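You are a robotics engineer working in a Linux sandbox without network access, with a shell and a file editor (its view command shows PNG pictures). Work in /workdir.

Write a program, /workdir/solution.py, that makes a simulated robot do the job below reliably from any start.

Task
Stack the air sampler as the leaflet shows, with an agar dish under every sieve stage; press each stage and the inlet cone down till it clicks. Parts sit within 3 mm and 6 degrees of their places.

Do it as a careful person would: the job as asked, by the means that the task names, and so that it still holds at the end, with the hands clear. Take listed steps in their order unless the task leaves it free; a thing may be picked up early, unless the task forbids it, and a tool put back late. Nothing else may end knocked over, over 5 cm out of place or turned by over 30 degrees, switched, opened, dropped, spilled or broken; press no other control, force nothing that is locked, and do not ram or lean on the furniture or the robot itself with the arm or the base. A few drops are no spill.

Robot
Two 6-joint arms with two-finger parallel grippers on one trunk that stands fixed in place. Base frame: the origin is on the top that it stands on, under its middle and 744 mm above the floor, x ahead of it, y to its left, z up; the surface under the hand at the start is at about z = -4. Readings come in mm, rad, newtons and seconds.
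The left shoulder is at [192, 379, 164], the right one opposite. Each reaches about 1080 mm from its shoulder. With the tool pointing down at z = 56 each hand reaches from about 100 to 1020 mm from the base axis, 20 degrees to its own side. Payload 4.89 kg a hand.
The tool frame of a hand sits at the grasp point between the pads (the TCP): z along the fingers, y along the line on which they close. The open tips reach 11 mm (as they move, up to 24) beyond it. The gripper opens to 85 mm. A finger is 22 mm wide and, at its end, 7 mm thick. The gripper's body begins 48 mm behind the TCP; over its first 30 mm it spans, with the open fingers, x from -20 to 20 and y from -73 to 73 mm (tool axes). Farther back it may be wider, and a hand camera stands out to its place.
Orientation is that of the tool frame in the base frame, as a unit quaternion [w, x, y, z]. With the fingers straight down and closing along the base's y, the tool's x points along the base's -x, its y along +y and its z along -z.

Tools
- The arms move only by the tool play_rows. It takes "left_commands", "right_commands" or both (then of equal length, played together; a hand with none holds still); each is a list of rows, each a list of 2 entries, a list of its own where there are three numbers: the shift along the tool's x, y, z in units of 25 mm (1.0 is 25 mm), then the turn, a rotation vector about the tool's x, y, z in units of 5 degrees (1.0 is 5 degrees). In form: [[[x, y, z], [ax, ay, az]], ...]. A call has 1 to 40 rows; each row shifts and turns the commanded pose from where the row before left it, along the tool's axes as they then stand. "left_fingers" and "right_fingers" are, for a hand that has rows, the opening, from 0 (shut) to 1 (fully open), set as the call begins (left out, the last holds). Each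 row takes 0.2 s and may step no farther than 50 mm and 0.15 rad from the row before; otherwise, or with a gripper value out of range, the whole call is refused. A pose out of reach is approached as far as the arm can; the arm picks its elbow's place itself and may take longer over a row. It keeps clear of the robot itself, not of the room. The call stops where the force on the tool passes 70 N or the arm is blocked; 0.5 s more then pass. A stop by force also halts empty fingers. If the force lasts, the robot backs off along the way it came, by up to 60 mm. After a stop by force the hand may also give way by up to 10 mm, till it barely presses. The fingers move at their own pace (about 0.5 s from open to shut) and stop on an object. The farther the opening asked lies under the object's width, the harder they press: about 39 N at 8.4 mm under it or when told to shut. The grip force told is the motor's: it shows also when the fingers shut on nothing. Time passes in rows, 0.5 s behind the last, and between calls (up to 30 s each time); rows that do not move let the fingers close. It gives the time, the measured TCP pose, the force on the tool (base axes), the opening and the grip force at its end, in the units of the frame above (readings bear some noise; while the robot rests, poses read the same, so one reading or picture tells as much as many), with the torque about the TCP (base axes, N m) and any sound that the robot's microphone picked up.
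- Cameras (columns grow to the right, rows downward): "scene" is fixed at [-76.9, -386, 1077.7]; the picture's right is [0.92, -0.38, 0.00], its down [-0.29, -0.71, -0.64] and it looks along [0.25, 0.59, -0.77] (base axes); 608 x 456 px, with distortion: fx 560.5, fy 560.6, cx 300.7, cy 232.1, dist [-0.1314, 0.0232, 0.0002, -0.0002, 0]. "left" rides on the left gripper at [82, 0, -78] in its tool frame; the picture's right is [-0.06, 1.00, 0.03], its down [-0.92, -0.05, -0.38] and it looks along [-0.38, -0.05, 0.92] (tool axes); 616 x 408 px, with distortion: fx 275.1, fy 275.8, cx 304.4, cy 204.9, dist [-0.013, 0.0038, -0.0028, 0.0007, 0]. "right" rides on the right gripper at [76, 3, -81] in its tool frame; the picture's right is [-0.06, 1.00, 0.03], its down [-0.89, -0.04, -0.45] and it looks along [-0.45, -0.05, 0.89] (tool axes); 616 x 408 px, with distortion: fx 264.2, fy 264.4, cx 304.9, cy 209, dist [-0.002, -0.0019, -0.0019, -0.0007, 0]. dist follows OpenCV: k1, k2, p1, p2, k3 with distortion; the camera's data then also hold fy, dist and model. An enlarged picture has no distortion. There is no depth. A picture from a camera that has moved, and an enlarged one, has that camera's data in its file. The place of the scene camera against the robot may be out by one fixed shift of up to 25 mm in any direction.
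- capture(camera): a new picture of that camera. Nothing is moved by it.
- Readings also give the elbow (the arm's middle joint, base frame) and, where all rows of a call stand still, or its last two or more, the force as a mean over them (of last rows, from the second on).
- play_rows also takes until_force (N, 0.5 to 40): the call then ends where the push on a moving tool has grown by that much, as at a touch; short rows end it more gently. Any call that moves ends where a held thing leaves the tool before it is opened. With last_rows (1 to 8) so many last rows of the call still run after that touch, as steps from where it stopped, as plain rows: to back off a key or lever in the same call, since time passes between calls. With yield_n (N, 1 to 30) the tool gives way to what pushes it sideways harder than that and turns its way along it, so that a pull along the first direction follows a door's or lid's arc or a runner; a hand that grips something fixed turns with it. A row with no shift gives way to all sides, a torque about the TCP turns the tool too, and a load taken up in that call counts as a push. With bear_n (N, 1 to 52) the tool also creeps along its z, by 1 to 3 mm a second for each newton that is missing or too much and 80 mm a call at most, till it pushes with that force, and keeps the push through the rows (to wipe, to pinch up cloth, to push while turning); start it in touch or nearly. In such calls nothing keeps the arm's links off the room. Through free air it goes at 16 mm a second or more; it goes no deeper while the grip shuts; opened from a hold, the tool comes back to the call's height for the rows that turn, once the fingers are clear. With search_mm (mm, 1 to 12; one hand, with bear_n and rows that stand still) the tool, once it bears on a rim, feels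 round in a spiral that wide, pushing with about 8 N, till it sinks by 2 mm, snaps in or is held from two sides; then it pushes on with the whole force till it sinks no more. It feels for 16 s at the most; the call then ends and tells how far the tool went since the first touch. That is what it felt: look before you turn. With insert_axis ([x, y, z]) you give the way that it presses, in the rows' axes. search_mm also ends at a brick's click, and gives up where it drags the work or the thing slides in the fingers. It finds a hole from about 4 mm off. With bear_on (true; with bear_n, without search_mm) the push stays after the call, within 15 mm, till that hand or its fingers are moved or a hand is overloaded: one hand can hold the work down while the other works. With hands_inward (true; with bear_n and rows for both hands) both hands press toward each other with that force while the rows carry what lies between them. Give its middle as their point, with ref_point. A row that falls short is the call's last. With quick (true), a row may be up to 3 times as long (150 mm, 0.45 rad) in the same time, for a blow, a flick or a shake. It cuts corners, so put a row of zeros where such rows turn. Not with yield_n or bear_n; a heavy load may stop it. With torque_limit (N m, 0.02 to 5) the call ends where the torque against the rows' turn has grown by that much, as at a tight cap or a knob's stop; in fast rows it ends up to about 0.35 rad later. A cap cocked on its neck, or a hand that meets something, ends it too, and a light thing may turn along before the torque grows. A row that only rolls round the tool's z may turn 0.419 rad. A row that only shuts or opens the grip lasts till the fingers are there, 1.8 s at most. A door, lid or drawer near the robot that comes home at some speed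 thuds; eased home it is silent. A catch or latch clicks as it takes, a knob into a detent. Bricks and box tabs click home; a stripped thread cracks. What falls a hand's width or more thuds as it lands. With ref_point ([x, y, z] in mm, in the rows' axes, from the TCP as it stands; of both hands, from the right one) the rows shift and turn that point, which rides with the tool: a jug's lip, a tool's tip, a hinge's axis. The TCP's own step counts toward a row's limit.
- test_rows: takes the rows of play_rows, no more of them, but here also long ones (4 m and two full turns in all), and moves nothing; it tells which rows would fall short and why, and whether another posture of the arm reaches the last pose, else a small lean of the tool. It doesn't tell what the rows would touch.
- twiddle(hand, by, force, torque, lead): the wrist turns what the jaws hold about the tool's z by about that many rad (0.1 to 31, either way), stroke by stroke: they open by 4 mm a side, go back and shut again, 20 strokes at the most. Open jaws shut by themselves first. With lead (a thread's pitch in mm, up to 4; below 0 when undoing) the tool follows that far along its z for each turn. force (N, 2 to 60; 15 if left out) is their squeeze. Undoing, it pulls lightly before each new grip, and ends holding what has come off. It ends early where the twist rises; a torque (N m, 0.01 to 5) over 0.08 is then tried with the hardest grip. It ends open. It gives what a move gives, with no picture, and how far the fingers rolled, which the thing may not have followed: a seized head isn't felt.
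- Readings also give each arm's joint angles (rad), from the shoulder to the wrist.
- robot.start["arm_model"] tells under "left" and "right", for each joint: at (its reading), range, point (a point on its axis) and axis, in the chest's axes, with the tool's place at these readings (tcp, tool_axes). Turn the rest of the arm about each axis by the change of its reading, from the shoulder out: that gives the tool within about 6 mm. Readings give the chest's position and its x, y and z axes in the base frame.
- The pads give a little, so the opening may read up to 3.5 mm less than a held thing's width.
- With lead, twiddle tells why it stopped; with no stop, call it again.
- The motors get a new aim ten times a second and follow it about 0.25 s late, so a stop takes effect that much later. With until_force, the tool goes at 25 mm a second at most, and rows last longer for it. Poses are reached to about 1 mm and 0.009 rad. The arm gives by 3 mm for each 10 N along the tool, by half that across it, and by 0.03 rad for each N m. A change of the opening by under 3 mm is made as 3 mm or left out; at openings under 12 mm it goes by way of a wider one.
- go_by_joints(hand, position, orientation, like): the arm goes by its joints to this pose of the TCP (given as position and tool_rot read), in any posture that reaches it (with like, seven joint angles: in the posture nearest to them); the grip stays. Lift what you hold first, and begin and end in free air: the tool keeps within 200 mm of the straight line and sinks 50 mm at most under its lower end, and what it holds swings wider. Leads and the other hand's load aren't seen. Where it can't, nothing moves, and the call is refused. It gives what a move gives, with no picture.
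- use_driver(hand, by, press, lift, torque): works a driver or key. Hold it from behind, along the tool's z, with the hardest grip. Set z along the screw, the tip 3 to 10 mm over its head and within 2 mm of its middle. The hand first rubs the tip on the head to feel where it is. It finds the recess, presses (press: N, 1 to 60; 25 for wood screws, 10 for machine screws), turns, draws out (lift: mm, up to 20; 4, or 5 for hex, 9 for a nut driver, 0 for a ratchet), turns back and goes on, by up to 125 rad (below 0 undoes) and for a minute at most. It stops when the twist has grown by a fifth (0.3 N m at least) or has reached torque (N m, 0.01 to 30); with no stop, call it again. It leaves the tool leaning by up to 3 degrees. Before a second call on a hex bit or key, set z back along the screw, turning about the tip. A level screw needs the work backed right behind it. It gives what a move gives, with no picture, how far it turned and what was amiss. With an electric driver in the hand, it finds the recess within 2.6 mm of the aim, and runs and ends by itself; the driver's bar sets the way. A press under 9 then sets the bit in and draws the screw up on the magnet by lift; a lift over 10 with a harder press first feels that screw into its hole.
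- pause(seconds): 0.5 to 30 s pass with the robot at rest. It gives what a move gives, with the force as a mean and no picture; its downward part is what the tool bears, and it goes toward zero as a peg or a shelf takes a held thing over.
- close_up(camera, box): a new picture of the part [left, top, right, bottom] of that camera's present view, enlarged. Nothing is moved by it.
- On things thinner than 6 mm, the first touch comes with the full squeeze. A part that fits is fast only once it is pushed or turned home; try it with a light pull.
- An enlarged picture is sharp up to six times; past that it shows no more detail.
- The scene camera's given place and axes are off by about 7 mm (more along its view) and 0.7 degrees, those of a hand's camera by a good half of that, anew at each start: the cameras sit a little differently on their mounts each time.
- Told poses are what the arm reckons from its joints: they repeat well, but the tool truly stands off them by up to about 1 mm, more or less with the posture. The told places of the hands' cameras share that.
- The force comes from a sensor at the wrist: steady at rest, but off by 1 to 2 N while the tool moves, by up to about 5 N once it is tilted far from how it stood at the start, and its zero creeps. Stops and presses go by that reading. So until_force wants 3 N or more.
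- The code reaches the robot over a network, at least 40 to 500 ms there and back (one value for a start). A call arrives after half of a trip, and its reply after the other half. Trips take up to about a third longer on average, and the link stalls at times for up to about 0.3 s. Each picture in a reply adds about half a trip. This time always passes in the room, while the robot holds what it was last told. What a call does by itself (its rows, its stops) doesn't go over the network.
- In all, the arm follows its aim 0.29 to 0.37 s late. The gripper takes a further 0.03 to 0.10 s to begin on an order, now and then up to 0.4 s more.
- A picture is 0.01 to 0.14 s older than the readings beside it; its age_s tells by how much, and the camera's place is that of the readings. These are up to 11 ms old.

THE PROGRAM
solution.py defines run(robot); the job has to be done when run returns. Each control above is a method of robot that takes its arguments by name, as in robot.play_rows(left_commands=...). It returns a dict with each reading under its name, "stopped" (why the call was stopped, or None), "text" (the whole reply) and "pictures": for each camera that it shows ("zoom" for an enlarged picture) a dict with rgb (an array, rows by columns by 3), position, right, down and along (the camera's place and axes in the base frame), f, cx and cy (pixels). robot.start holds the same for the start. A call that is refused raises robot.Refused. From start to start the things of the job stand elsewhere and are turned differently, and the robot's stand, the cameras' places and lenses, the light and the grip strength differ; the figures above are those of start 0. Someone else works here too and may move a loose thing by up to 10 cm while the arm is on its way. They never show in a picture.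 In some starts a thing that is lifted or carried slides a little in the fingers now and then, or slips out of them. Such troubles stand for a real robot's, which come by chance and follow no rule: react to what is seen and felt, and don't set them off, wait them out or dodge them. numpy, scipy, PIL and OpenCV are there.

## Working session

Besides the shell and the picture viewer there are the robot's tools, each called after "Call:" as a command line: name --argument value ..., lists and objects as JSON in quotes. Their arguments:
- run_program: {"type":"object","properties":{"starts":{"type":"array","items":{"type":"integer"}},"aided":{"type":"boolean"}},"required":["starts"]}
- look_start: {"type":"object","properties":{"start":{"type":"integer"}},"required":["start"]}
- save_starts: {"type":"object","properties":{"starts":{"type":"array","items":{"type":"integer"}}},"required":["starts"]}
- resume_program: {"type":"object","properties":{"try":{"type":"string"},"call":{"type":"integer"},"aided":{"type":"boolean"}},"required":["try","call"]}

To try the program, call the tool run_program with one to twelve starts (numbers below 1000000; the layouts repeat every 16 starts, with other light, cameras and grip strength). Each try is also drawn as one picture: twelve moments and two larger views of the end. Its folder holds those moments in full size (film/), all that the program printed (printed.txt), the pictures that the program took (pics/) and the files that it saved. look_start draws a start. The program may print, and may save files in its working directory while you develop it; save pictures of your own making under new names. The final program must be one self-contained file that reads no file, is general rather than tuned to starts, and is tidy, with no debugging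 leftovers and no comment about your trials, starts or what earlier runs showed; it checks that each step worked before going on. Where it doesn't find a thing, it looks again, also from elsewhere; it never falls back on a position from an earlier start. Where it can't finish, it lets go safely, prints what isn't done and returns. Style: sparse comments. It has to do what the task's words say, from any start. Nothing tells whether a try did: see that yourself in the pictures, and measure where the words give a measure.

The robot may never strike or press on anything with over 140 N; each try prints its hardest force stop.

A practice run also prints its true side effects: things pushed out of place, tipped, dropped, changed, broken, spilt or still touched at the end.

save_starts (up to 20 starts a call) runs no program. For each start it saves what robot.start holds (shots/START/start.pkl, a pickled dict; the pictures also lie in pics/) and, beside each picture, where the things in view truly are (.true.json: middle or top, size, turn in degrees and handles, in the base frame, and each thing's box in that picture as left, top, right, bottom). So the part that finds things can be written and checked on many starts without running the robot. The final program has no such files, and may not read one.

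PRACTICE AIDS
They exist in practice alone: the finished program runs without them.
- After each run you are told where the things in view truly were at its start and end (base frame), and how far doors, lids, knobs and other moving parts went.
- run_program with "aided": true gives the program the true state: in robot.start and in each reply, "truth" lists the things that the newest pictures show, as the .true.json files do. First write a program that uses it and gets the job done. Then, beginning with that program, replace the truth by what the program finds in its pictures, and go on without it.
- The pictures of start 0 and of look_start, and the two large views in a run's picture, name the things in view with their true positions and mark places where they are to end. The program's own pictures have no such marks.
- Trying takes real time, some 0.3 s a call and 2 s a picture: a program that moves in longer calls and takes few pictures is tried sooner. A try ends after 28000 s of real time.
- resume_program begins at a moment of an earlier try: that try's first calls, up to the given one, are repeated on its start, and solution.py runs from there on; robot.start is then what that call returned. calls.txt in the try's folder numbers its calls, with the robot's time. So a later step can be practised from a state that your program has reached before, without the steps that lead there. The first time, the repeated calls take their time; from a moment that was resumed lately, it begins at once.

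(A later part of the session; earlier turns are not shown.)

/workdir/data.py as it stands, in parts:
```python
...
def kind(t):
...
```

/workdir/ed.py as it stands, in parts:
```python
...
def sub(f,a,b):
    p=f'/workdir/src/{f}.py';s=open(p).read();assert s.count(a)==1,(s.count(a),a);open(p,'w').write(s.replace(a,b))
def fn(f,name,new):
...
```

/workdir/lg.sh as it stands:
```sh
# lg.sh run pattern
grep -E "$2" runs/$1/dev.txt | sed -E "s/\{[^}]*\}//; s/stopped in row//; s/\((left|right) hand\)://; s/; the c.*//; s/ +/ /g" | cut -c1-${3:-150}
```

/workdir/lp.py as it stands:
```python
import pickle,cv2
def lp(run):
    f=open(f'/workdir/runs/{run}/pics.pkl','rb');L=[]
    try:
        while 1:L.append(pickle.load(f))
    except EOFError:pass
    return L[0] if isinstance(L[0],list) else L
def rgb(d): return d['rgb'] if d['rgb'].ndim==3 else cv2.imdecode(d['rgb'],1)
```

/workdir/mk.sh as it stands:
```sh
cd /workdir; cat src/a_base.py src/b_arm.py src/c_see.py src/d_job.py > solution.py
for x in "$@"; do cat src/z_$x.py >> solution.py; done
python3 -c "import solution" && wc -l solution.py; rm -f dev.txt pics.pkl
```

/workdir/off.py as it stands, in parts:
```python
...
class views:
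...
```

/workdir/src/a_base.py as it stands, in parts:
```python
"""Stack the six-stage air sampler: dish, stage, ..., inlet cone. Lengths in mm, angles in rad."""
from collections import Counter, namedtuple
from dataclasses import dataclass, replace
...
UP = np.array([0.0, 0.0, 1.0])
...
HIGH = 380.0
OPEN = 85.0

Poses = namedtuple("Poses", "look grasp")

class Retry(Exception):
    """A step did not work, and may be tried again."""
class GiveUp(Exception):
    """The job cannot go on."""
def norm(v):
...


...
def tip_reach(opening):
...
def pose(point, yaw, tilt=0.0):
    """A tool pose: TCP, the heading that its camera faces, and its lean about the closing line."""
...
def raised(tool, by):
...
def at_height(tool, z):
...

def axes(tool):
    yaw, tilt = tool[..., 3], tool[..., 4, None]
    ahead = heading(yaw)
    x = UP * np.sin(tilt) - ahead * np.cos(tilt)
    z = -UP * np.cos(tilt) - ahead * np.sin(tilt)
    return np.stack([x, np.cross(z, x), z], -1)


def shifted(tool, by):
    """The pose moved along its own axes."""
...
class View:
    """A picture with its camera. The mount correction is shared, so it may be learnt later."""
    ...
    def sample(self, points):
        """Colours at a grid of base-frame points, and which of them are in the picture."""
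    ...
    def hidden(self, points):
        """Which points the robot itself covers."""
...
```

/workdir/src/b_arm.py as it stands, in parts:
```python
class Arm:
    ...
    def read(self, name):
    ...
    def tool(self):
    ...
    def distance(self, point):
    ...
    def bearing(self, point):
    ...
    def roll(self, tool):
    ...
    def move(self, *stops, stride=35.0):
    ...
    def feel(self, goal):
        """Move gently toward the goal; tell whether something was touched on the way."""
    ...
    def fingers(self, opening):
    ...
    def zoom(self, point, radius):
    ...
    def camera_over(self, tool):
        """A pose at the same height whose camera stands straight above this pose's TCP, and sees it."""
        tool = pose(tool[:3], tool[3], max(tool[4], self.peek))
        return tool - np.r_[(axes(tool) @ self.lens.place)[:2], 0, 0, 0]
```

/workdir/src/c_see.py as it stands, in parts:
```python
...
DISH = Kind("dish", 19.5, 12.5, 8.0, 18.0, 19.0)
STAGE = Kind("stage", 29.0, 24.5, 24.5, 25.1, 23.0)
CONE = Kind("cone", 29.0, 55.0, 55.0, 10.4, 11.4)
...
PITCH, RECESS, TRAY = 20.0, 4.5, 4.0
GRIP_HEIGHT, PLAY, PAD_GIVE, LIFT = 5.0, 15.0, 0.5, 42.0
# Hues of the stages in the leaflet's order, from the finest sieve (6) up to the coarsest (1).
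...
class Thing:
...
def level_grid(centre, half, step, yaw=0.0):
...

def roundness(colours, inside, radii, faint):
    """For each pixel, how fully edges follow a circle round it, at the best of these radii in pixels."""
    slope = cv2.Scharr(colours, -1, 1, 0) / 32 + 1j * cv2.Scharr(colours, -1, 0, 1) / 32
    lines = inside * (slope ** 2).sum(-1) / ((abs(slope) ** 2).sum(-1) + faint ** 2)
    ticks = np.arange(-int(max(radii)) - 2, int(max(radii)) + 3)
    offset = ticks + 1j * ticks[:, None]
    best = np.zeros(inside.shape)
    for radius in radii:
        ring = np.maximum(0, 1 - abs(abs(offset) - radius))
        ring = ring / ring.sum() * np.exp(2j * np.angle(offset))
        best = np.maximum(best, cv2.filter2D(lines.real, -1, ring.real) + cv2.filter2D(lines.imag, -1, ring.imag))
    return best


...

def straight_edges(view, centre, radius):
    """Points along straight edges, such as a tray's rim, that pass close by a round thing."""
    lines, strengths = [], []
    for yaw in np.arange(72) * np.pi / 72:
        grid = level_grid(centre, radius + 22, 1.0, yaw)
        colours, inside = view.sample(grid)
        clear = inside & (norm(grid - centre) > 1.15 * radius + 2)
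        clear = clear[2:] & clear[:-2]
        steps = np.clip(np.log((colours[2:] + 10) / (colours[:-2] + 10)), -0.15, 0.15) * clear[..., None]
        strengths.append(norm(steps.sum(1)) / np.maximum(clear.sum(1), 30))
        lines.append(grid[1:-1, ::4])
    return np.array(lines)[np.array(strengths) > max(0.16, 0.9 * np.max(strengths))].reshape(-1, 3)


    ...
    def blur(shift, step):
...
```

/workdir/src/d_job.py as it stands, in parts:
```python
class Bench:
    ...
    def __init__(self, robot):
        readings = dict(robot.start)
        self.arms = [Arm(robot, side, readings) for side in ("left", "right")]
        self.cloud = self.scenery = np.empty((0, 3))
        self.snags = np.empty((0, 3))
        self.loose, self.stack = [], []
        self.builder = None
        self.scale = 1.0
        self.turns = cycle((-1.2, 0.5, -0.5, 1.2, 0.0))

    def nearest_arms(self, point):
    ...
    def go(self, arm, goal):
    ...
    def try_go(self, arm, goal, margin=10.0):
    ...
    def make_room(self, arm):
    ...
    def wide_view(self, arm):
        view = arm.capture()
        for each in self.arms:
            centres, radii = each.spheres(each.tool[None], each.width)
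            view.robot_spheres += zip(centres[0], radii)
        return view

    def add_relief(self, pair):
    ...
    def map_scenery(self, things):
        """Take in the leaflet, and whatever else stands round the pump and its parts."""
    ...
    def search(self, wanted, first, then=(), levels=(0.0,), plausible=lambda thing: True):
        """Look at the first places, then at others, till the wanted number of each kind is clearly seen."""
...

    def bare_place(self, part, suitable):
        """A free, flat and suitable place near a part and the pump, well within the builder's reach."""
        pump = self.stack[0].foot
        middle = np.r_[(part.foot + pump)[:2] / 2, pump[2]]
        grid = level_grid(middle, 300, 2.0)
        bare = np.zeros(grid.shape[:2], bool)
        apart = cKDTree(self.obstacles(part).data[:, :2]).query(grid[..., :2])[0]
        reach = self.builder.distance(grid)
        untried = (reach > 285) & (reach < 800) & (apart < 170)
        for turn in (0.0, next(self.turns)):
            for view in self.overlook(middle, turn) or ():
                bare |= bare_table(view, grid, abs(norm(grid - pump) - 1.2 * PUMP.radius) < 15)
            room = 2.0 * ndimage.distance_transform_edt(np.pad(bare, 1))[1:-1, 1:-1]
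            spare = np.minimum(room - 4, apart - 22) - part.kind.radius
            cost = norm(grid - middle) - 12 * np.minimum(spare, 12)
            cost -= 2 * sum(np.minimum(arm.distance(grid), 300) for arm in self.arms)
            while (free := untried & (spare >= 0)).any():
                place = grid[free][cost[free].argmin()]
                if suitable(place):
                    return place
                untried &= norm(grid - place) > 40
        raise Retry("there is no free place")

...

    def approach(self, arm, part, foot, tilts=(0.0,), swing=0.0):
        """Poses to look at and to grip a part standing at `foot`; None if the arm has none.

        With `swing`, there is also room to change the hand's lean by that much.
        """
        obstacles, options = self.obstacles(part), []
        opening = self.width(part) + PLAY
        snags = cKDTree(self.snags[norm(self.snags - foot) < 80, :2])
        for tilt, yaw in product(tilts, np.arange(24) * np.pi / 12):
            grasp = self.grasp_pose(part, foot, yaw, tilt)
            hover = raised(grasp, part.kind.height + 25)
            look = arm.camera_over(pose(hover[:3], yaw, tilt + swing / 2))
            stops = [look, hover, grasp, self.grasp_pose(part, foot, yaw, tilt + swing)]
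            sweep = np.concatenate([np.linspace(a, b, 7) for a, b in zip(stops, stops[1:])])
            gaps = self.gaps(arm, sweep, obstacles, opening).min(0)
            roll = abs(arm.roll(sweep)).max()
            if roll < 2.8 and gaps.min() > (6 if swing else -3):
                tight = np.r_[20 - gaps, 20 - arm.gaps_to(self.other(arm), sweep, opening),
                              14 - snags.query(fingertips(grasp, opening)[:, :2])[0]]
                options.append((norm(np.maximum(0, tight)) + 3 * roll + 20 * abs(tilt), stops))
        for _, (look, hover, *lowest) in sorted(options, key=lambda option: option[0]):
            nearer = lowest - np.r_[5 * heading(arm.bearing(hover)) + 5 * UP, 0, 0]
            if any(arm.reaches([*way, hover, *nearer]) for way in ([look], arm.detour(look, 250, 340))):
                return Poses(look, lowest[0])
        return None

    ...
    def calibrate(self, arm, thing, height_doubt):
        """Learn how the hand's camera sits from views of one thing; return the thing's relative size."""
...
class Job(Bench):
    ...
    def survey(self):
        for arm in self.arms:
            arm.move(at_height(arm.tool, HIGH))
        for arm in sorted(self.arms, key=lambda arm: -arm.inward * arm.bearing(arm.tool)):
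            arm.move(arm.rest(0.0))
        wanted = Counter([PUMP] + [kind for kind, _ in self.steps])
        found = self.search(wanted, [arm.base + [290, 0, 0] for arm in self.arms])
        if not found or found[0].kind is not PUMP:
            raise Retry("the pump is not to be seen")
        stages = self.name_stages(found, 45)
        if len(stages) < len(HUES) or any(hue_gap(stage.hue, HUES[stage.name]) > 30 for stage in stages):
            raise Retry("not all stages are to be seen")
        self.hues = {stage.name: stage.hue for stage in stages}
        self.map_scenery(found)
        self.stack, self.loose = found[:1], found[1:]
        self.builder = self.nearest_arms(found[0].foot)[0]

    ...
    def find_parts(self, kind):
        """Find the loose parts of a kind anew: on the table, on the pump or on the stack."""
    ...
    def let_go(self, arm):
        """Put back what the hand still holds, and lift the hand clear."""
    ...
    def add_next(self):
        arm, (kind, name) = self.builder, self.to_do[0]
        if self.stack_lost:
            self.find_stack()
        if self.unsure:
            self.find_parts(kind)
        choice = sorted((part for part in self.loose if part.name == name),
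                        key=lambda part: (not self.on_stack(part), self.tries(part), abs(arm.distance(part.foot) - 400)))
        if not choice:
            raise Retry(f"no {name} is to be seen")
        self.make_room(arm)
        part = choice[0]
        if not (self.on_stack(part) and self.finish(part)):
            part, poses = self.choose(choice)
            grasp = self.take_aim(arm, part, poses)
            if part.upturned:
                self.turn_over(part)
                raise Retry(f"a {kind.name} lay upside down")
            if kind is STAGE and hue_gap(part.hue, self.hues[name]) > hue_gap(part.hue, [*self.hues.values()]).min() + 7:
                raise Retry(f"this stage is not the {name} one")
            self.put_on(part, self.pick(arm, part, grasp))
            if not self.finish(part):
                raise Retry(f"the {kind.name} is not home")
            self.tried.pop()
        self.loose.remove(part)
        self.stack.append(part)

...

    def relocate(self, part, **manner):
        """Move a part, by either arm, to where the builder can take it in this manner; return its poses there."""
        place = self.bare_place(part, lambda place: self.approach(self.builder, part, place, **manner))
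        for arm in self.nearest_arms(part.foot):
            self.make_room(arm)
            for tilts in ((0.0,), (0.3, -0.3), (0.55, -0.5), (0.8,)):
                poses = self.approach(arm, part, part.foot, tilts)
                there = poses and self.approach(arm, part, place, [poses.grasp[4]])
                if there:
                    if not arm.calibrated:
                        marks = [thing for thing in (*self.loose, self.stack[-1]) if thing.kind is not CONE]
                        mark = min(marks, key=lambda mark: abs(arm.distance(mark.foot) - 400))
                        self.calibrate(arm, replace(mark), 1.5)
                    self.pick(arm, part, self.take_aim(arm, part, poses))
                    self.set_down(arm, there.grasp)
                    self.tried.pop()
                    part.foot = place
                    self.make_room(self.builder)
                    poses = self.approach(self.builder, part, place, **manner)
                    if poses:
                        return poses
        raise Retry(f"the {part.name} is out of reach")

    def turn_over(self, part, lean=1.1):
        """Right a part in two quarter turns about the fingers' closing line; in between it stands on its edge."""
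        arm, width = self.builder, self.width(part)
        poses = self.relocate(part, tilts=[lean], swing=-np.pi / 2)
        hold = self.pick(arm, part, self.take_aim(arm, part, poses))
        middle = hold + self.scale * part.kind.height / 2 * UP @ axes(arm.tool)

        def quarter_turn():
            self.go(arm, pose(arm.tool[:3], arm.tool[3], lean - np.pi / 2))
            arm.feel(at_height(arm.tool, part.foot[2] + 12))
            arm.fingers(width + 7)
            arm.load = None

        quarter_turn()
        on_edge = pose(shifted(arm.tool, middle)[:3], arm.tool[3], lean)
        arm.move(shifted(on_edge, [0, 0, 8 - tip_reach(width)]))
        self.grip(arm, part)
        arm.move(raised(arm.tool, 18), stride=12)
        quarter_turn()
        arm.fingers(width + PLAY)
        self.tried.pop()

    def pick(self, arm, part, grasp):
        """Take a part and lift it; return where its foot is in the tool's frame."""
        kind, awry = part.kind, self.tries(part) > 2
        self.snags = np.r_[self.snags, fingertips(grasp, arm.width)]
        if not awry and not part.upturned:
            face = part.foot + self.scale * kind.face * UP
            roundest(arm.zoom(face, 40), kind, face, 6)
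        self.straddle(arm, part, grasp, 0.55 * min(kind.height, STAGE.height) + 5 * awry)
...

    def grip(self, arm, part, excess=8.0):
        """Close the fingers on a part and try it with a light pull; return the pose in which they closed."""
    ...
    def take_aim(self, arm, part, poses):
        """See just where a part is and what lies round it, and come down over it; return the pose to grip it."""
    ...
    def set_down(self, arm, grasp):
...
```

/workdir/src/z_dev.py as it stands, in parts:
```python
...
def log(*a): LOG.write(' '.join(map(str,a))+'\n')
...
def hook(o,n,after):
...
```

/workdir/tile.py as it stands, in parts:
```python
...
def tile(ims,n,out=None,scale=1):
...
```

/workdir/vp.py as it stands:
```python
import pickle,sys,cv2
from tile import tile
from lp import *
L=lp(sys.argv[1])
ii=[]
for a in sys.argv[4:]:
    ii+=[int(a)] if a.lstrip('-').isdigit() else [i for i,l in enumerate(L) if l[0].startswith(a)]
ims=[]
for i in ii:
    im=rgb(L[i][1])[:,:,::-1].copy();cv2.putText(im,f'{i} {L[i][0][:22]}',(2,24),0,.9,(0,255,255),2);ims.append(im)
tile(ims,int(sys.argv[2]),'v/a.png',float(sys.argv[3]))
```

View /workdir/v/a.png

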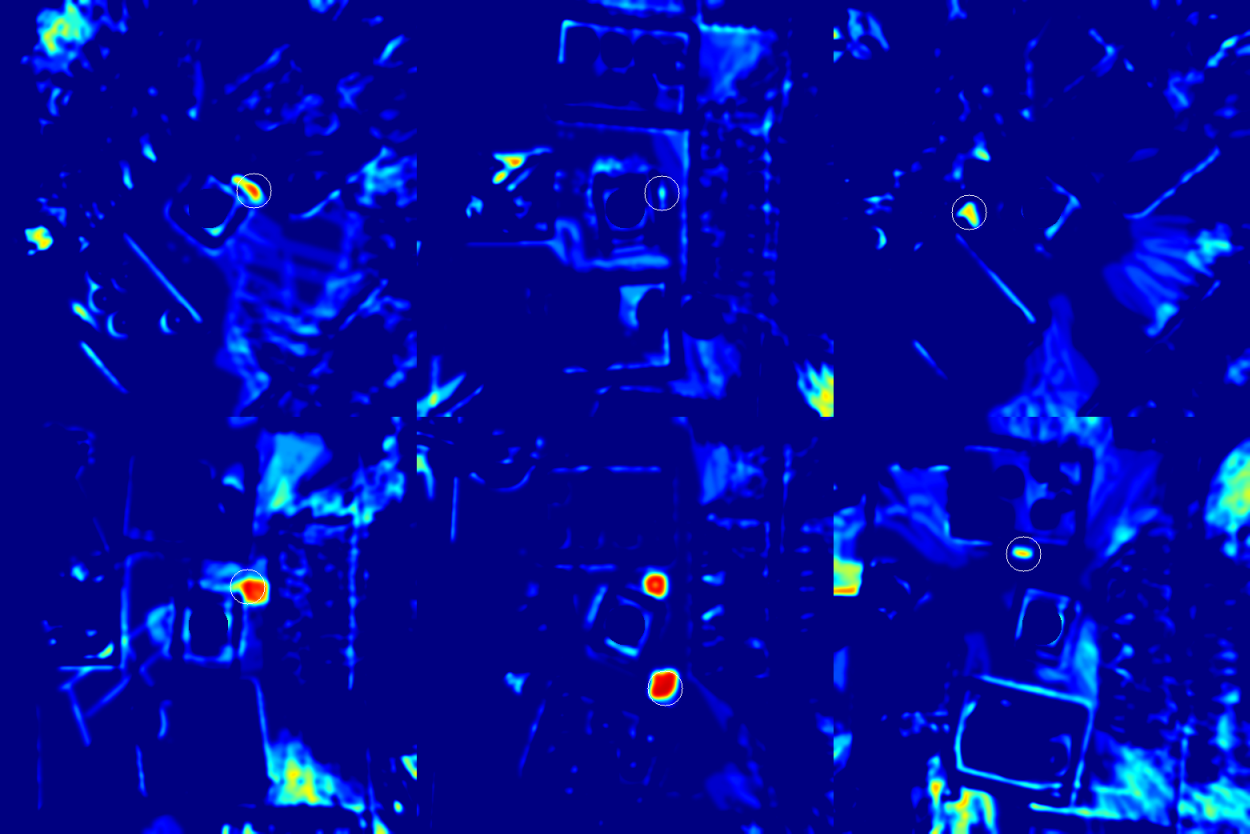

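```bash
cd /workdir && cp -r src src_bak25 && cat ed.py && cat > p30.py <<'E'
from ed import *
A,B,C,D=[f'{n}' for n in('a_base','b_arm','c_see','d_job')]
def rep(f,old,new):
    p=f'src/{f}.py';s=open(p).read();assert s.count(old)==1,(f,old,s.count(old));open(p,'w').write(s.replace(old,new))
rep(A,"Counter, namedtuple","Counter, deque, namedtuple")
rep(A,"OPEN = 85.0\n","OPEN = 85.0\nCOMPASS = np.arange(24) * np.pi / 12\n")
rep(C,'''def roundness(colours, inside, radii, faint):
    """For each pixel, how fully edges follow a circle round it, at the best of these radii in pixels."""
    slope = cv2.Scharr(colours, -1, 1, 0) / 32 + 1j * cv2.Scharr(colours, -1, 0, 1) / 32
    lines = inside * (slope ** 2).sum(-1) / ((abs(slope) ** 2).sum(-1) + faint ** 2)
''','''def edge_field(colours, faint):
    """Edges as complex numbers: their clearness (0 to 1), at twice the angle of their normal."""
    slope = cv2.Scharr(colours, -1, 1, 0) / 32 + 1j * cv2.Scharr(colours, -1, 0, 1) / 32
    return (slope ** 2).sum(-1) / ((abs(slope) ** 2).sum(-1) + faint ** 2)


def roundness(colours, inside, radii, faint):
    """For each pixel, how fully edges follow a circle round it, at the best of these radii in pixels."""
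    lines = inside * edge_field(colours, faint)
''')
rep(C,"GRIP_HEIGHT, PLAY, PAD_GIVE, LIFT = 5.0, 15.0, 0.5, 42.0","GRIP_HEIGHT, PLAY, PAD_GIVE, LIFT, FULL_LEAN = 5.0, 15.0, 0.5, 42.0, 1.1")
rep(C,'''def straight_edges(''','''def edge_share(views, grid, unseen):
    """For each point of a level grid, the share of the views that show an edge close to it."""
    hits, count = 0.5 * unseen, 0.5
    for view in views:
        colours, inside = view.sample(grid)
        shown = inside & ~view.hidden(grid)
        steps = ndimage.morphological_gradient(np.log(cv2.blur(colours, (2, 2)) + 10), (3, 3, 1))
        hits, count = hits + shown * ndimage.maximum_filter(norm(steps) > 0.16, 5), count + shown
    return hits / count


def side_outline(view, kind, guess, scale, slack=28):
    """Match the outline of a part lying on its side: score, middle of its band, and heading of its foot."""
    grid = level_grid(guess, slack + 50, 1.0)
    lines = edge_field(cv2.GaussianBlur(view.sample(grid)[0], (0, 0), 0.8), 2.0)
    band = min(kind.height, PITCH) / 2
    half = [band + 1j * kind.radius, -band + 1j * kind.radius]
    if kind is CONE:
        half += [-27 + 1j * kind.rim, -41 + 1j * kind.rim]
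    matches = []
    for yaw in np.arange(60) * np.pi / 30:
        corners, sides = scale * np.exp(1j * yaw) * np.r_[half, np.conj(half[::-1])], []
        for a, b in zip(corners, np.roll(corners, 1)):
            along = -(lines * np.exp(-2j * np.angle(b - a))).real
            offsets = np.linspace(a, b, 16)[2:-2]
            sides.append(np.mean([np.roll(along, (-round(p.imag), -round(p.real)), (0, 1)) for p in offsets], 0))
        fit = (np.min(sides, 0) + np.mean(sides, 0)) / 2 * (norm(grid - guess) < slack)
        matches.append((fit.max(), grid.reshape(-1, 3)[fit.argmax()], yaw))
    return max(matches, key=lambda match: match[0])


def straight_edges(''')
rep(D,'''        self.loose, self.stack = [], []
        self.builder''','''        self.loose, self.stack = [], []
        self.first_views, self.last_views = [], deque(maxlen=16)
        self.builder''')
rep(D,'''            view.robot_spheres += zip(centres[0], radii)
''','''            view.robot_spheres += zip(centres[0], radii)
        self.last_views.append(view)
''')
rep(D,'''    def bare_place(''','''    def changed_places(self, count=4):
        """Where the bench shows most that was not there at first and is no known part."""
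        pump = self.stack[0].foot
        grid = level_grid(pump + TRAY / 2 * UP, 520, 2.0)
        change = edge_share(self.last_views, grid, 0) - edge_share(self.first_views, grid, 1)
        change = ndimage.gaussian_filter(change, 3) * (1 - norm(grid - pump) / 800)
        taken = [thing.foot for thing in self.loose + self.stack]
        for _ in range(count):
            change *= cKDTree(np.array(taken)[:, :2]).query(grid[..., :2])[0] > 40
            taken.append(grid.reshape(-1, 3)[change.argmax()])
        return taken[-count:]

    def bare_place(''')
rep(D,"tilts=(0.0,), swing=0.0):","tilts=(0.0,), yaws=COMPASS, swing=0.0):")
rep(D,"product(tilts, np.arange(24) * np.pi / 12)","product(tilts, yaws)")
rep(D,'''        self.map_scenery(found)
''','''        self.map_scenery(found)
        self.first_views = list(self.last_views)
''')
rep(D,'''        if not choice:
            raise''','''        if not choice:
            self.seek_on_side(kind)
            raise''')
rep(D,'''                    if not arm.calibrated:
                        marks = [thing for thing in (*self.loose, self.stack[-1]) if thing.kind is not CONE]
                        mark = min(marks, key=lambda mark: abs(arm.distance(mark.foot) - 400))
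                        self.calibrate(arm, replace(mark), 1.5)
''','''                    self.enlist(arm)
''')
rep(D,'''    def relocate(''','''    def enlist(self, arm):
        """Calibrate an arm's camera on a part that is near it, unless that has been done."""
        if not arm.calibrated:
            marks = [thing for thing in (*self.loose, self.stack[-1]) if thing.kind is not CONE]
            self.calibrate(arm, replace(min(marks, key=lambda mark: abs(arm.distance(mark.foot) - 400))), 1.5)

    def relocate(''')
s=open('src/d_job.py').read();a=s.index("    def turn_over(");b=s.index("    def pick(")
s=s[:a]+'''    def turn_over(self, part):
        """Right a part in two quarter turns about the fingers' closing line; in between it stands on its edge."""
        arm, width = self.builder, self.width(part)

        def quarter_turn(hold):
            middle = shifted(arm.tool, hold)
            self.go(arm, shifted(leaning(middle, FULL_LEAN - np.pi / 2), -hold))
            arm.feel(at_height(arm.tool, part.foot[2] + 12))
            arm.fingers(width + 7)
            arm.load = None
            return shifted(arm.tool, hold)

        poses = self.relocate(part, tilts=[FULL_LEAN], swing=-np.pi / 2)
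        first_hold = self.pick(arm, part, self.take_aim(arm, part, poses))
        on_edge = quarter_turn(first_hold + self.scale * part.kind.height / 2 * UP @ axes(arm.tool))
        second_hold = np.array([0, 0, tip_reach(width) - 8])
        arm.move(shifted(leaning(on_edge, FULL_LEAN), -second_hold))
        self.grip(arm, part)
        arm.move(raised(arm.tool, 18), stride=12)
        quarter_turn(second_hold)
        arm.fingers(width + PLAY)
        self.tried.pop()

    def seek_on_side(self, kind):
        """Look closely where the bench has changed; a part that lies on its side there is laid flat."""
        for place in self.changed_places():
            guess = place + self.scale * kind.radius * UP
            for arm in self.nearest_arms(place):
                self.make_room(arm)
                looks = (pose(guess + 220 * UP, arm.bearing(place) + turn) for turn in (0, 1.5, -1.5))
                if not any(self.try_go(arm, arm.camera_over(look)) for look in looks):
                    continue
                score, middle, yaw = side_outline(arm.zoom(guess, 75), kind, guess, self.scale)
                if score < 0.5:
                    break
                part = Thing(kind, middle - 18 * UP, name=kind.name)
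                manner = ([-0.5], [yaw]) if kind is CONE else ([0.0, -0.3, 0.3], [yaw, yaw + np.pi])
                if poses := self.approach(arm, part, part.foot, *manner):
                    self.lay_flat(arm, part, poses.grasp)
                    raise Retry(f"a {kind.name} lay on its side")

    def lay_flat(self, arm, part, grasp):
        place = self.bare_place(part, lambda place: self.approach(arm, part, place, [FULL_LEAN]))
        self.make_room(arm)
        arm.fingers(self.width(part) + PLAY)
        self.go(arm, raised(grasp, 75))
        there = self.approach(arm, part, place, [FULL_LEAN])
        if not there or arm.feel(grasp):
            raise Retry("something is in the fingers' way")
        arm.move(raised(self.grip(arm, part, 4.0), LIFT), stride=12)
        self.set_down(arm, there.grasp)

'''+s[b:]
open('src/d_job.py','w').write(s)
open('src/z_dev.py','a').write('''hook(None,'side_outline',lambda r,*a: log('SIDE',len(PICS)-1,a[1].name,a[2],r))
hook(Bench,'changed_places',lambda r,*a: log('CHANGED',np.array(r)[:,:2].round().tolist()))
''')
open('src/z_edge.py','w').write('''
def stand(r,j):
    a=j.builder
    for name in('dish','purple','cone'):
        p=min((p for p in j.loose if p.name==name),key=lambda p:abs(a.distance(p.foot)-400))
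        try:
            j.make_room(a)
            poses=j.relocate(p,tilts=[FULL_LEAN],swing=-np.pi/2)
            j.pick(a,p,j.take_aim(a,p,poses))
            j.go(a,leaning(a.tool,FULL_LEAN-np.pi/2));a.feel(at_height(a.tool,p.foot[2]+12));a.fingers(j.width(p)+14);a.load=None
            a.move(shifted(a.tool,[0,0,-70]));j.tried.pop();log('STOOD',name)
        except Retry as e: log('STANDFAIL',e)
        j.unsure=True
        for arm in j.arms:j.let_go(arm)
    for kind in(DISH,STAGE,CONE): j.find_parts(kind)
    for kind in(DISH,STAGE,CONE):
        try: j.seek_on_side(kind);log('NOTFOUND',kind.name)
        except Retry as e: log('PRINT',e)
        j.unsure=True
        for arm in j.arms:j.let_go(arm)
        j.find_parts(kind)
    raise GiveUp('test')
hook(Job,'prepare',stand)
''')
rep(A,'''def axes(tool):''','''def leaning(tool, tilt):
    return pose(tool[:3], tool[3], tilt)


def axes(tool):''')
rep(B,"tool = pose(tool[:3], tool[3], max(tool[4], self.peek))","tool = leaning(tool, max(tool[4], self.peek))")
rep(D,"arm.camera_over(pose(hover[:3], yaw, tilt + swing / 2))","arm.camera_over(leaning(hover, tilt + swing / 2))")
E
python3 p30.py && sh mk.sh dev edge
```

```text
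import re
def sub(f,a,b):
    p=f'/workdir/src/{f}.py';s=open(p).read();assert s.count(a)==1,(s.count(a),a);open(p,'w').write(s.replace(a,b))
def fn(f,name,new):
    p=f'/workdir/src/{f}.py';s=open(p).read()
    m=re.search(rf'^( *)def {name}\(.*\n(?:\1 +.*\n|\n(?=\1 +\S))*',s,re.M);assert m,name
    open(p,'w').write(s[:m.start()]+new.lstrip('\n')+s[m.end()+(0 if new else 1):])
1351 solution.py
```

Call:
run_program --starts '[1,8,15]' --aided true

```text
start 1: the program ran to its end; ended at 692 s after 510 calls; force stops 0; side effects: none; picture: runs/026_start1/film.png
truly, at the start (base frame, mm): small agar dish middle [237.0, 140.0, 10.0], turned 151.0 degrees; small agar dish middle [238.0, 41.0, 10.0], turned -85.0 degrees; small agar dish middle [297.0, 162.0, 10.0], turned -134.0 degrees; small agar dish middle [308.0, 30.0, 10.0], turned -59.0 degrees; small agar dish middle [364.0, 165.0, 10.0], turned -112.0 degrees; small agar dish middle [360.0, 48.0, 10.0], turned -149.0 degrees; purple sieve stage middle [451.0, 681.0, 16.0], turned 176.0 degrees; blue sieve stage middle [289.0, 786.0, 16.0], turned 89.0 degrees; green sieve stage middle [359.0, 665.0, 16.0], turned 174.0 degrees; yellow sieve stage middle [372.0, 777.0, 16.0], turned 95.0 degrees; orange sieve stage middle [445.0, 779.0, 16.0], turned 9.0 degrees; red sieve stage middle [231.0, 665.0, 16.0], turned -16.0 degrees; inlet cone middle [430.0, 113.0, 32.0], turned -115.0 degrees; blue plug middle [545.0, -108.0, 7.0], turned 178.0 degrees; yellow plug middle [578.0, -109.0, 7.0], turned 178.0 degrees; agar tray middle [331.0, 102.0, 7.0], turned -85.0 degrees
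truly, at the end (base frame, mm): small agar dish middle [237.0, 140.0, 10.0], turned 151.0 degrees; small agar dish middle [238.0, 41.0, 10.0], turned -85.0 degrees; small agar dish middle [297.0, 162.0, 10.0], turned -134.0 degrees; small agar dish middle [308.0, 30.0, 10.0], turned -59.0 degrees; small agar dish middle [138.0, 140.0, 20.0], turned -60.0 degrees; small agar dish middle [360.0, 48.0, 10.0], turned -149.0 degrees; purple sieve stage middle [663.0, 656.0, 29.0], turned 105.0 degrees; blue sieve stage middle [289.0, 786.0, 16.0], turned 89.0 degrees; green sieve stage middle [359.0, 665.0, 16.0], turned 174.0 degrees; yellow sieve stage middle [372.0, 777.0, 16.0], turned 95.0 degrees; orange sieve stage middle [445.0, 779.0, 16.0], turned 9.0 degrees; red sieve stage middle [231.0, 665.0, 16.0], turned -16.0 degrees; inlet cone middle [539.0, 60.0, 23.0], turned -173.0 degrees; sampler leaflet middle [635.0, 362.0, 133.0], turned -87.0 degrees

start 8: the program ran to its end; ended at 746 s after 575 calls; force stops 0; side effects: none; picture: runs/026_start8/film.png
truly, at the start (base frame, mm): small agar dish middle [191.0, 181.0, 6.0], turned 44.0 degrees; small agar dish middle [175.0, 67.0, 6.0], turned -155.0 degrees; small agar dish middle [259.0, 128.0, 6.0], turned 175.0 degrees; small agar dish middle [241.0, 37.0, 6.0], turned 31.0 degrees; small agar dish middle [339.0, 121.0, 6.0], turned -59.0 degrees; small agar dish middle [321.0, 22.0, 6.0], turned -112.0 degrees; purple sieve stage middle [253.0, 782.0, 12.0], turned 83.0 degrees; blue sieve stage middle [204.0, 693.0, 12.0], turned 120.0 degrees; green sieve stage middle [293.0, 671.0, 12.0], turned 180.0 degrees; yellow sieve stage middle [397.0, 629.0, 12.0], turned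 -59.0 degrees; orange sieve stage middle [546.0, 733.0, 8.0], turned 156.0 degrees; red sieve stage middle [333.0, 744.0, 12.0], turned 118.0 degrees; inlet cone middle [397.0, 77.0, 27.0], turned 82.0 degrees; teal t-shirt middle [568.0, 990.0, 46.0], its own corners (two of the hem, then the upper outer ends) [[407.0, 959.0, 44.0], [415.0, 1051.0, 45.0], [522.0, 1095.0, 45.0], [504.0, 895.0, 45.0]], the middle of its top edge [386.0, 1006.0, 37.0], 28% lying open; folded teal t-shirt middle [554.0, 988.0, 26.0], turned 86.0 degrees; sieve tray middle [328.0, 705.0, 4.0], turned -102.0 degrees
truly, at the end (base frame, mm): small agar dish middle [191.0, 181.0, 6.0], turned 44.0 degrees; small agar dish middle [175.0, 67.0, 6.0], turned -155.0 degrees; small agar dish middle [259.0, 128.0, 6.0], turned 175.0 degrees; small agar dish middle [241.0, 37.0, 6.0], turned 31.0 degrees; small agar dish middle [358.0, 244.0, 2.0], turned 139.0 degrees; small agar dish middle [321.0, 22.0, 6.0], turned -112.0 degrees; purple sieve stage middle [89.0, 729.0, 24.0], turned 60.0 degrees; blue sieve stage middle [204.0, 693.0, 12.0], turned 120.0 degrees; green sieve stage middle [293.0, 671.0, 12.0], turned 180.0 degrees; yellow sieve stage middle [397.0, 629.0, 12.0], turned -59.0 degrees; orange sieve stage middle [546.0, 733.0, 8.0], turned 156.0 degrees; red sieve stage middle [333.0, 744.0, 12.0], turned 118.0 degrees; inlet cone middle [461.0, 314.0, 23.0], turned 45.0 degrees; sieve tray middle [328.0, 705.0, 4.0], turned -102.0 degrees; agar tray middle [276.0, 101.0, 4.0], turned -103.0 degrees; bench fermenter middle [439.0, -289.0, 78.0], turned 87.0 degrees

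start 15: the program ran to its end; ended at 683 s after 525 calls; force stops 0; side effects: none; picture: runs/026_start15/film.png
truly, at the start (base frame, mm): small agar dish middle [204.0, -421.0, 8.0], turned 171.0 degrees; small agar dish middle [199.0, -517.0, 8.0], turned 37.0 degrees; small agar dish middle [269.0, -403.0, 8.0], turned 81.0 degrees; small agar dish middle [320.0, -508.0, 8.0], turned -27.0 degrees; small agar dish middle [380.0, -392.0, 8.0], turned -5.0 degrees; small agar dish middle [404.0, -495.0, 8.0], turned 14.0 degrees; purple sieve stage middle [219.0, 271.0, 14.0], turned 84.0 degrees; blue sieve stage middle [193.0, 178.0, 14.0], turned -48.0 degrees; green sieve stage middle [321.0, 217.0, 14.0], turned -166.0 degrees; yellow sieve stage middle [420.0, 175.0, 14.0], turned -110.0 degrees; orange sieve stage middle [315.0, 134.0, 14.0], turned -157.0 degrees; red sieve stage middle [439.0, 109.0, 14.0], turned 58.0 degrees; inlet cone middle [442.0, -437.0, 29.0], turned 8.0 degrees; sampler leaflet middle [625.0, -87.0, 129.0], turned -83.0 degrees; air sampler pump middle [352.0, -129.0, 29.0], turned -92.0 degrees; sieve tray middle [320.0, 193.0, 4.0], turned -104.0 degrees
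truly, at the end (base frame, mm): small agar dish middle [211.0, -416.0, 8.0], turned 170.0 degrees; small agar dish middle [204.0, -513.0, 8.0], turned 36.0 degrees; small agar dish middle [276.0, -400.0, 8.0], turned 80.0 degrees; small agar dish middle [324.0, -506.0, 8.0], turned -28.0 degrees; small agar dish middle [387.0, -391.0, 8.0], turned -6.0 degrees; small agar dish middle [468.0, -499.0, 8.0], turned 11.0 degrees; purple sieve stage middle [193.0, 47.0, 26.0], turned -30.0 degrees; blue sieve stage middle [193.0, 179.0, 14.0], turned -48.0 degrees; green sieve stage middle [321.0, 217.0, 14.0], turned -166.0 degrees; yellow sieve stage middle [420.0, 175.0, 14.0], turned -110.0 degrees; orange sieve stage middle [315.0, 134.0, 14.0], turned -157.0 degrees; red sieve stage middle [439.0, 109.0, 14.0], turned 58.0 degrees; inlet cone middle [521.0, -252.0, 20.0], turned 24.0 degrees; sieve tray middle [320.0, 193.0, 4.0], turned -104.0 degrees; air sampler pump middle [352.0, -129.0, 29.0], turned -92.0 degrees; sampler leaflet middle [625.0, -87.0, 129.0], turned -83.0 degrees
```

```bash
cd /workdir && for s in 1 8 15; do echo == $s; sh lg.sh 026_start$s "^(STOOD|STANDFAIL|SIDE|CHANGED|PRINT|NOTFOUND|TRUE|BARE|!!)" 130 | grep -v leaflet | sed 's/array//'; done; python3 vp.py 026_start1 6 0.4 seek; cp v/a.png v/b.png; python3 vp.py 026_start8 6 0.4 seek; python3 -c "
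import cv2,numpy as np
a,b=cv2.imread('v/b.png'),cv2.imread('v/a.png');w=max(a.shape[1],b.shape[1]);cv2.imwrite('v/a.png',np.vstack([np.pad(x,((0,0),(0,w-x.shape[1]),(0,0))) for x in(a,b)]))"
```

```text
== 1
BARE [114.33 125.48 0.1 ]
STOOD dish
TRUE small agar dish (138.0, 140.0, 20.0) 90
BARE [645.82 652.73 0.1 ]
STOOD purple
TRUE purple sieve stage (663.0, 656.0, 29.0) 90
BARE [541.14 39.44 0.1 ]
STOOD cone
TRUE inlet cone (539.0, 60.0, 23.0) 114
CHANGED [[525.0, 81.0], [527.0, 543.0], [561.0, 63.0], [527.0, 41.0]]
SIDE 75 dish [524.9 81.2 21.84] (0.39929967270953914, ([548.9 , 67.2 , 21.84]), 0.5235987755982988)
SIDE 76 dish [526.9 543.2 21.84] (0.35304753012158774, ([547.9 , 528.2 , 21.84]), 2.7227136331111543)
SIDE 77 dish [560.9 63.2 21.84] (0.4938451271151827, ([553.9 , 53.2 , 21.84]), 0.8377580409572781)
SIDE 78 dish [526.9 41.2 21.84] (0.4711142279363174, ([546.9 , 33.2 , 21.84]), 2.199114857512855)
NOTFOUND dish
CHANGED [[337.0, 427.0], [525.0, 79.0], [527.0, 541.0], [563.0, 65.0]]
SIDE 91 stage [336.9 427.2 31.46] (0.3687426100951958, ([361.9 , 428.2 , 31.46]), 2.6179938779914944)
SIDE 92 stage [524.9 79.2 31.46] (0.4881835908843496, ([536.9 , 63.2 , 31.46]), 0.6283185307179586)
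SIDE 93 stage [526.9 541.2 31.46] (0.4281094734967278, ([553.9 , 539.2 , 31.46]), 0.10471975511965977)
SIDE 94 stage [562.9 65.2 31.46] (0.4480113444066435, ([554.9 , 41.2 , 31.46]), 5.1312680008633285)
NOTFOUND stage
CHANGED [[525.0, 81.0], [527.0, 545.0], [561.0, 63.0], [527.0, 41.0]]
SIDE 105 cone [524.9 81.2 31.46] (0.2962330274780288, ([546.9 , 67.2 , 31.46]), 0.9424777960769379)
SIDE 106 cone [526.9 545.2 31.46] (0.18433499926498714, ([547.9 , 551.2 , 31.46]), 1.5707963267948963)
SIDE 107 cone [560.9 63.2 31.46] (0.3216473020070381, ([547.9 , 66.2 , 31.46]), 0.8377580409572781)
SIDE 108 cone [526.9 41.2 31.46] (0.3143260027227014, ([530.9 , 45.2 , 31.46]), 3.0368728984701336)
NOTFOUND cone
PRINT Stopped, as test. Not stacked: dish, purple, dish, blue, dish, green, dish, yellow, dish, orange, dish, red, cone.
== 8
BARE [483.47 87.23 -2.52]
STOOD dish
TRUE small agar dish (481.0, 54.0, 15.0) 90
BARE [109.4 719.58 -2.52]
STOOD purple
TRUE purple sieve stage (89.0, 729.0, 24.0) 90
BARE [440.41 237.92 -2.52]
STOOD cone
TRUE inlet cone (445.0, 250.0, 18.0) 114
CHANGED [[440.0, 266.0], [426.0, 228.0], [466.0, 232.0], [476.0, 54.0]]
SIDE 91 dish [439.78 265.75 17.99] (0.3452031430448636, ([434.78, 238.75, 17.99]), 2.7227136331111543)
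SIDE 92 dish [425.78 227.75 17.99] (0.49039668220996036, ([428.78, 254.75, 17.99]), 6.178465552059927)
SIDE 93 dish [465.78 231.75 17.99] (0.45710460066842784, ([448.78, 234.75, 17.99]), 2.827433388230814)
SIDE 94 dish [475.78 53.75 17.99] (0.5978830846793268, ([486.78, 44.75, 17.99]), 1.8849555921538759)
BARE [354.28 244.25 -2.52]
PRINT a dish lay on its side
CHANGED [[436.0, 266.0], [422.0, 228.0], [462.0, 230.0], [476.0, 268.0]]
SIDE 101 stage [435.78 265.75 27.01] (0.5427318599744964, ([443.78, 242.75, 27.01]), 4.50294947014537)
BARE [460.78 315.25 -2.52]
PRINT a stage lay on its side
TRUE inlet cone (461.0, 314.0, 23.0) 180
CHANGED [[450.0, 274.0], [426.0, 240.0], [466.0, 232.0], [92.0, 712.0]]
SIDE 110 cone [449.78 273.75 27.01] (0.12282298723762973, ([451.78, 299.75, 27.01]), 2.5132741228718345)
SIDE 111 cone [425.78 239.75 27.01] (0.1641234054442682, ([407.78, 256.75, 27.01]), 5.026548245743669)
SIDE 112 cone [465.78 231.75 27.01] (0.14192813516359426, ([486.78, 235.75, 27.01]), 1.7802358370342162)
SIDE 113 cone [ 91.78 711.75 27.01] (0.3178331110188477, ([ 84.78, 713.75, 27.01]), 4.39822971502571)
NOTFOUND cone
PRINT Stopped, as test. Not stacked: dish, purple, dish, blue, dish, green, dish, yellow, dish, orange, dish, red, cone.
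== 15
BARE [ 502.03 -301.94 -2.46]
!! trace the dish is not where it was
!! measure the dish is not where it was
STANDFAIL the dish is not where it was
BARE [181.14 30.27 -2.46]
STOOD purple
TRUE purple sieve stage (193.0, 47.0, 26.0) 90
BARE [ 496.91 -269.32 -2.46]
STOOD cone
TRUE inlet cone (500.0, -258.0, 21.0) 114
CHANGED [[485.0, -238.0], [503.0, -274.0], [215.0, 36.0], [175.0, 38.0]]
SIDE 73 dish [ 485.48 -238.08 18.91] (0.32804014240735263, ([ 481.48, -258.08, 18.91]), 3.3510321638291125)
SIDE 74 dish [ 503.48 -274.08 18.91] (0.6055066828442335, ([ 490.48, -282.08, 18.91]), 1.4660765716752369)
BARE [ 490.98 -189.08 -2.46]
PRINT the dish is not gripped squarely
TRUE inlet cone (517.0, -251.0, 21.0) 114
CHANGED [[497.0, -236.0], [505.0, -276.0], [213.0, 36.0], [173.0, 42.0]]
SIDE 79 stage [ 497.48 -236.08 28.34] (0.5253476218165727, ([ 520.48, -244.08, 28.34]), 0.5235987755982988)
BARE [ 493.98 -182.08 -2.46]
PRINT the stage is not gripped squarely
TRUE inlet cone (521.0, -252.0, 20.0) 114
CHANGED [[503.0, -236.0], [215.0, 36.0], [509.0, -276.0], [175.0, 34.0]]
SIDE 92 cone [ 503.48 -236.08 28.34] (0.37661699311712094, ([ 500.48, -259.08, 28.34]), 3.3510321638291125)
SIDE 93 cone [215.48 35.92 28.34] (0.42846846318232845, ([202.48, 34.92, 28.34]), 5.550147021341968)
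SIDE 94 cone [ 509.48 -276.08 28.34] (0.35787973217407143, ([ 510.48, -262.08, 28.34]), 2.827433388230814)
SIDE 95 cone [175.48 33.92 28.34] (0.3913574367194968, ([199.48, 33.92, 28.34]), 5.445427266222309)
NOTFOUND cone
PRINT Stopped, as test. Not stacked: dish, purple, dish, blue, dish, green, dish, yellow, dish, orange, dish, red, cone.
```

View /workdir/v/a.png

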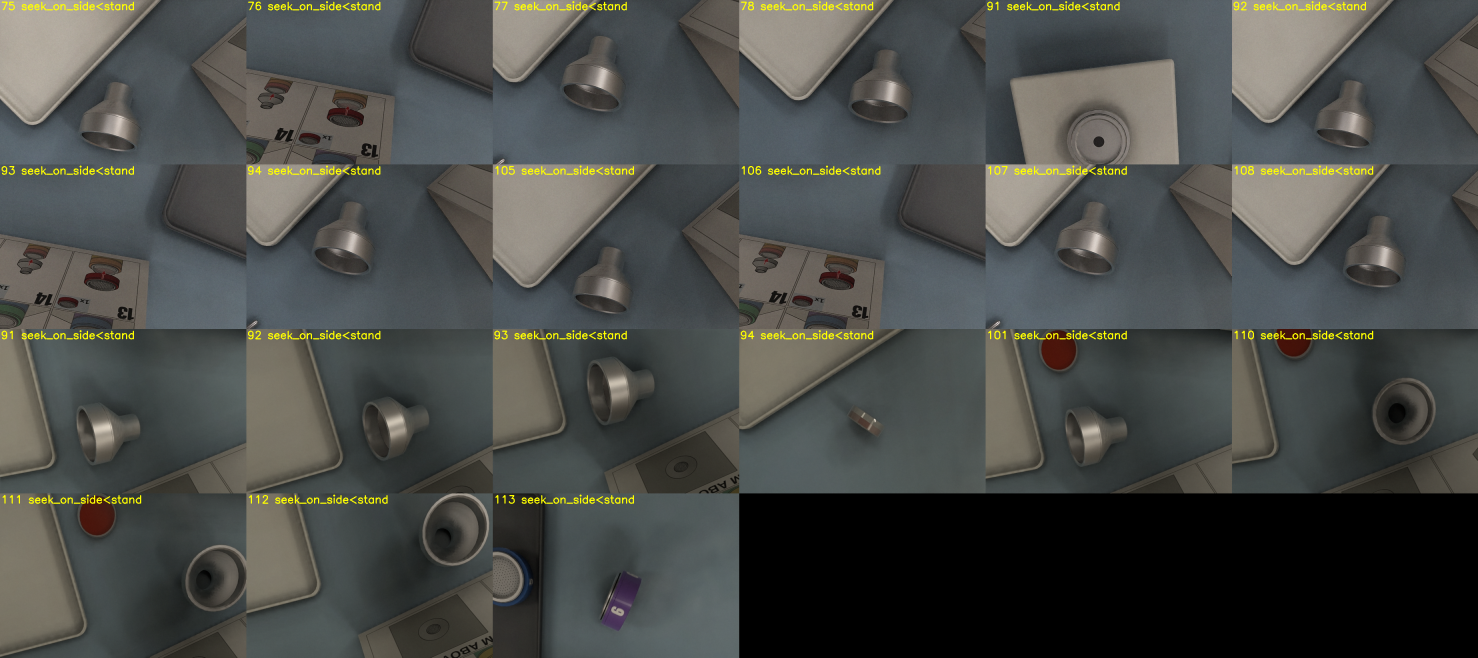

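```bash
cd /workdir && cat > e3.py <<'E'
exec(open('off.py').read())
Z=[]
for s in(1,8,15):
    run=f'026_start{s}';V=views(run);txt=open(f'runs/{run}/dev.txt').read();sc=float(re.search(r'CAL \w+ ([\d.]+)',txt)[1])
    for m in re.finditer(r'SIDE (\d+) (\w+) \[(.*?)\]',txt):
        k={'dish':DISH}.get(m[2],STAGE);p=np.array(m[3].split(),float)-sc*k.radius*UP
        Z.append((s,int(m[1]),sc,p,V.L[int(m[1])][1]))
pickle.dump(Z,open('side.pkl','wb'))
ims=[]
for s,i,sc,p,d in Z:
    c={(1,107):(539,60),(8,92):(445,250),(15,94):(521,-252),(8,94):(481,54),(8,113):(89,729),(15,93):(193,47)}.get((s,i))
    if c:
        v=View.__new__(View);v.__dict__.update(d);v.rgb=rgb(d).astype(np.float32)
        im=v.sample(level_grid(np.r_[c,p[2]+26*sc],50*sc,.25*sc))[0];im=np.uint8(np.clip(im*1.5,0,255))[:,:,::-1].copy()
        for t in range(0,400,40):im[t,::4]=255;im[::4,t]=255
        ims.append(im)
tile(ims,3,'v/a.png',1)
E
python3 e3.py
```

```text
(no output)
```

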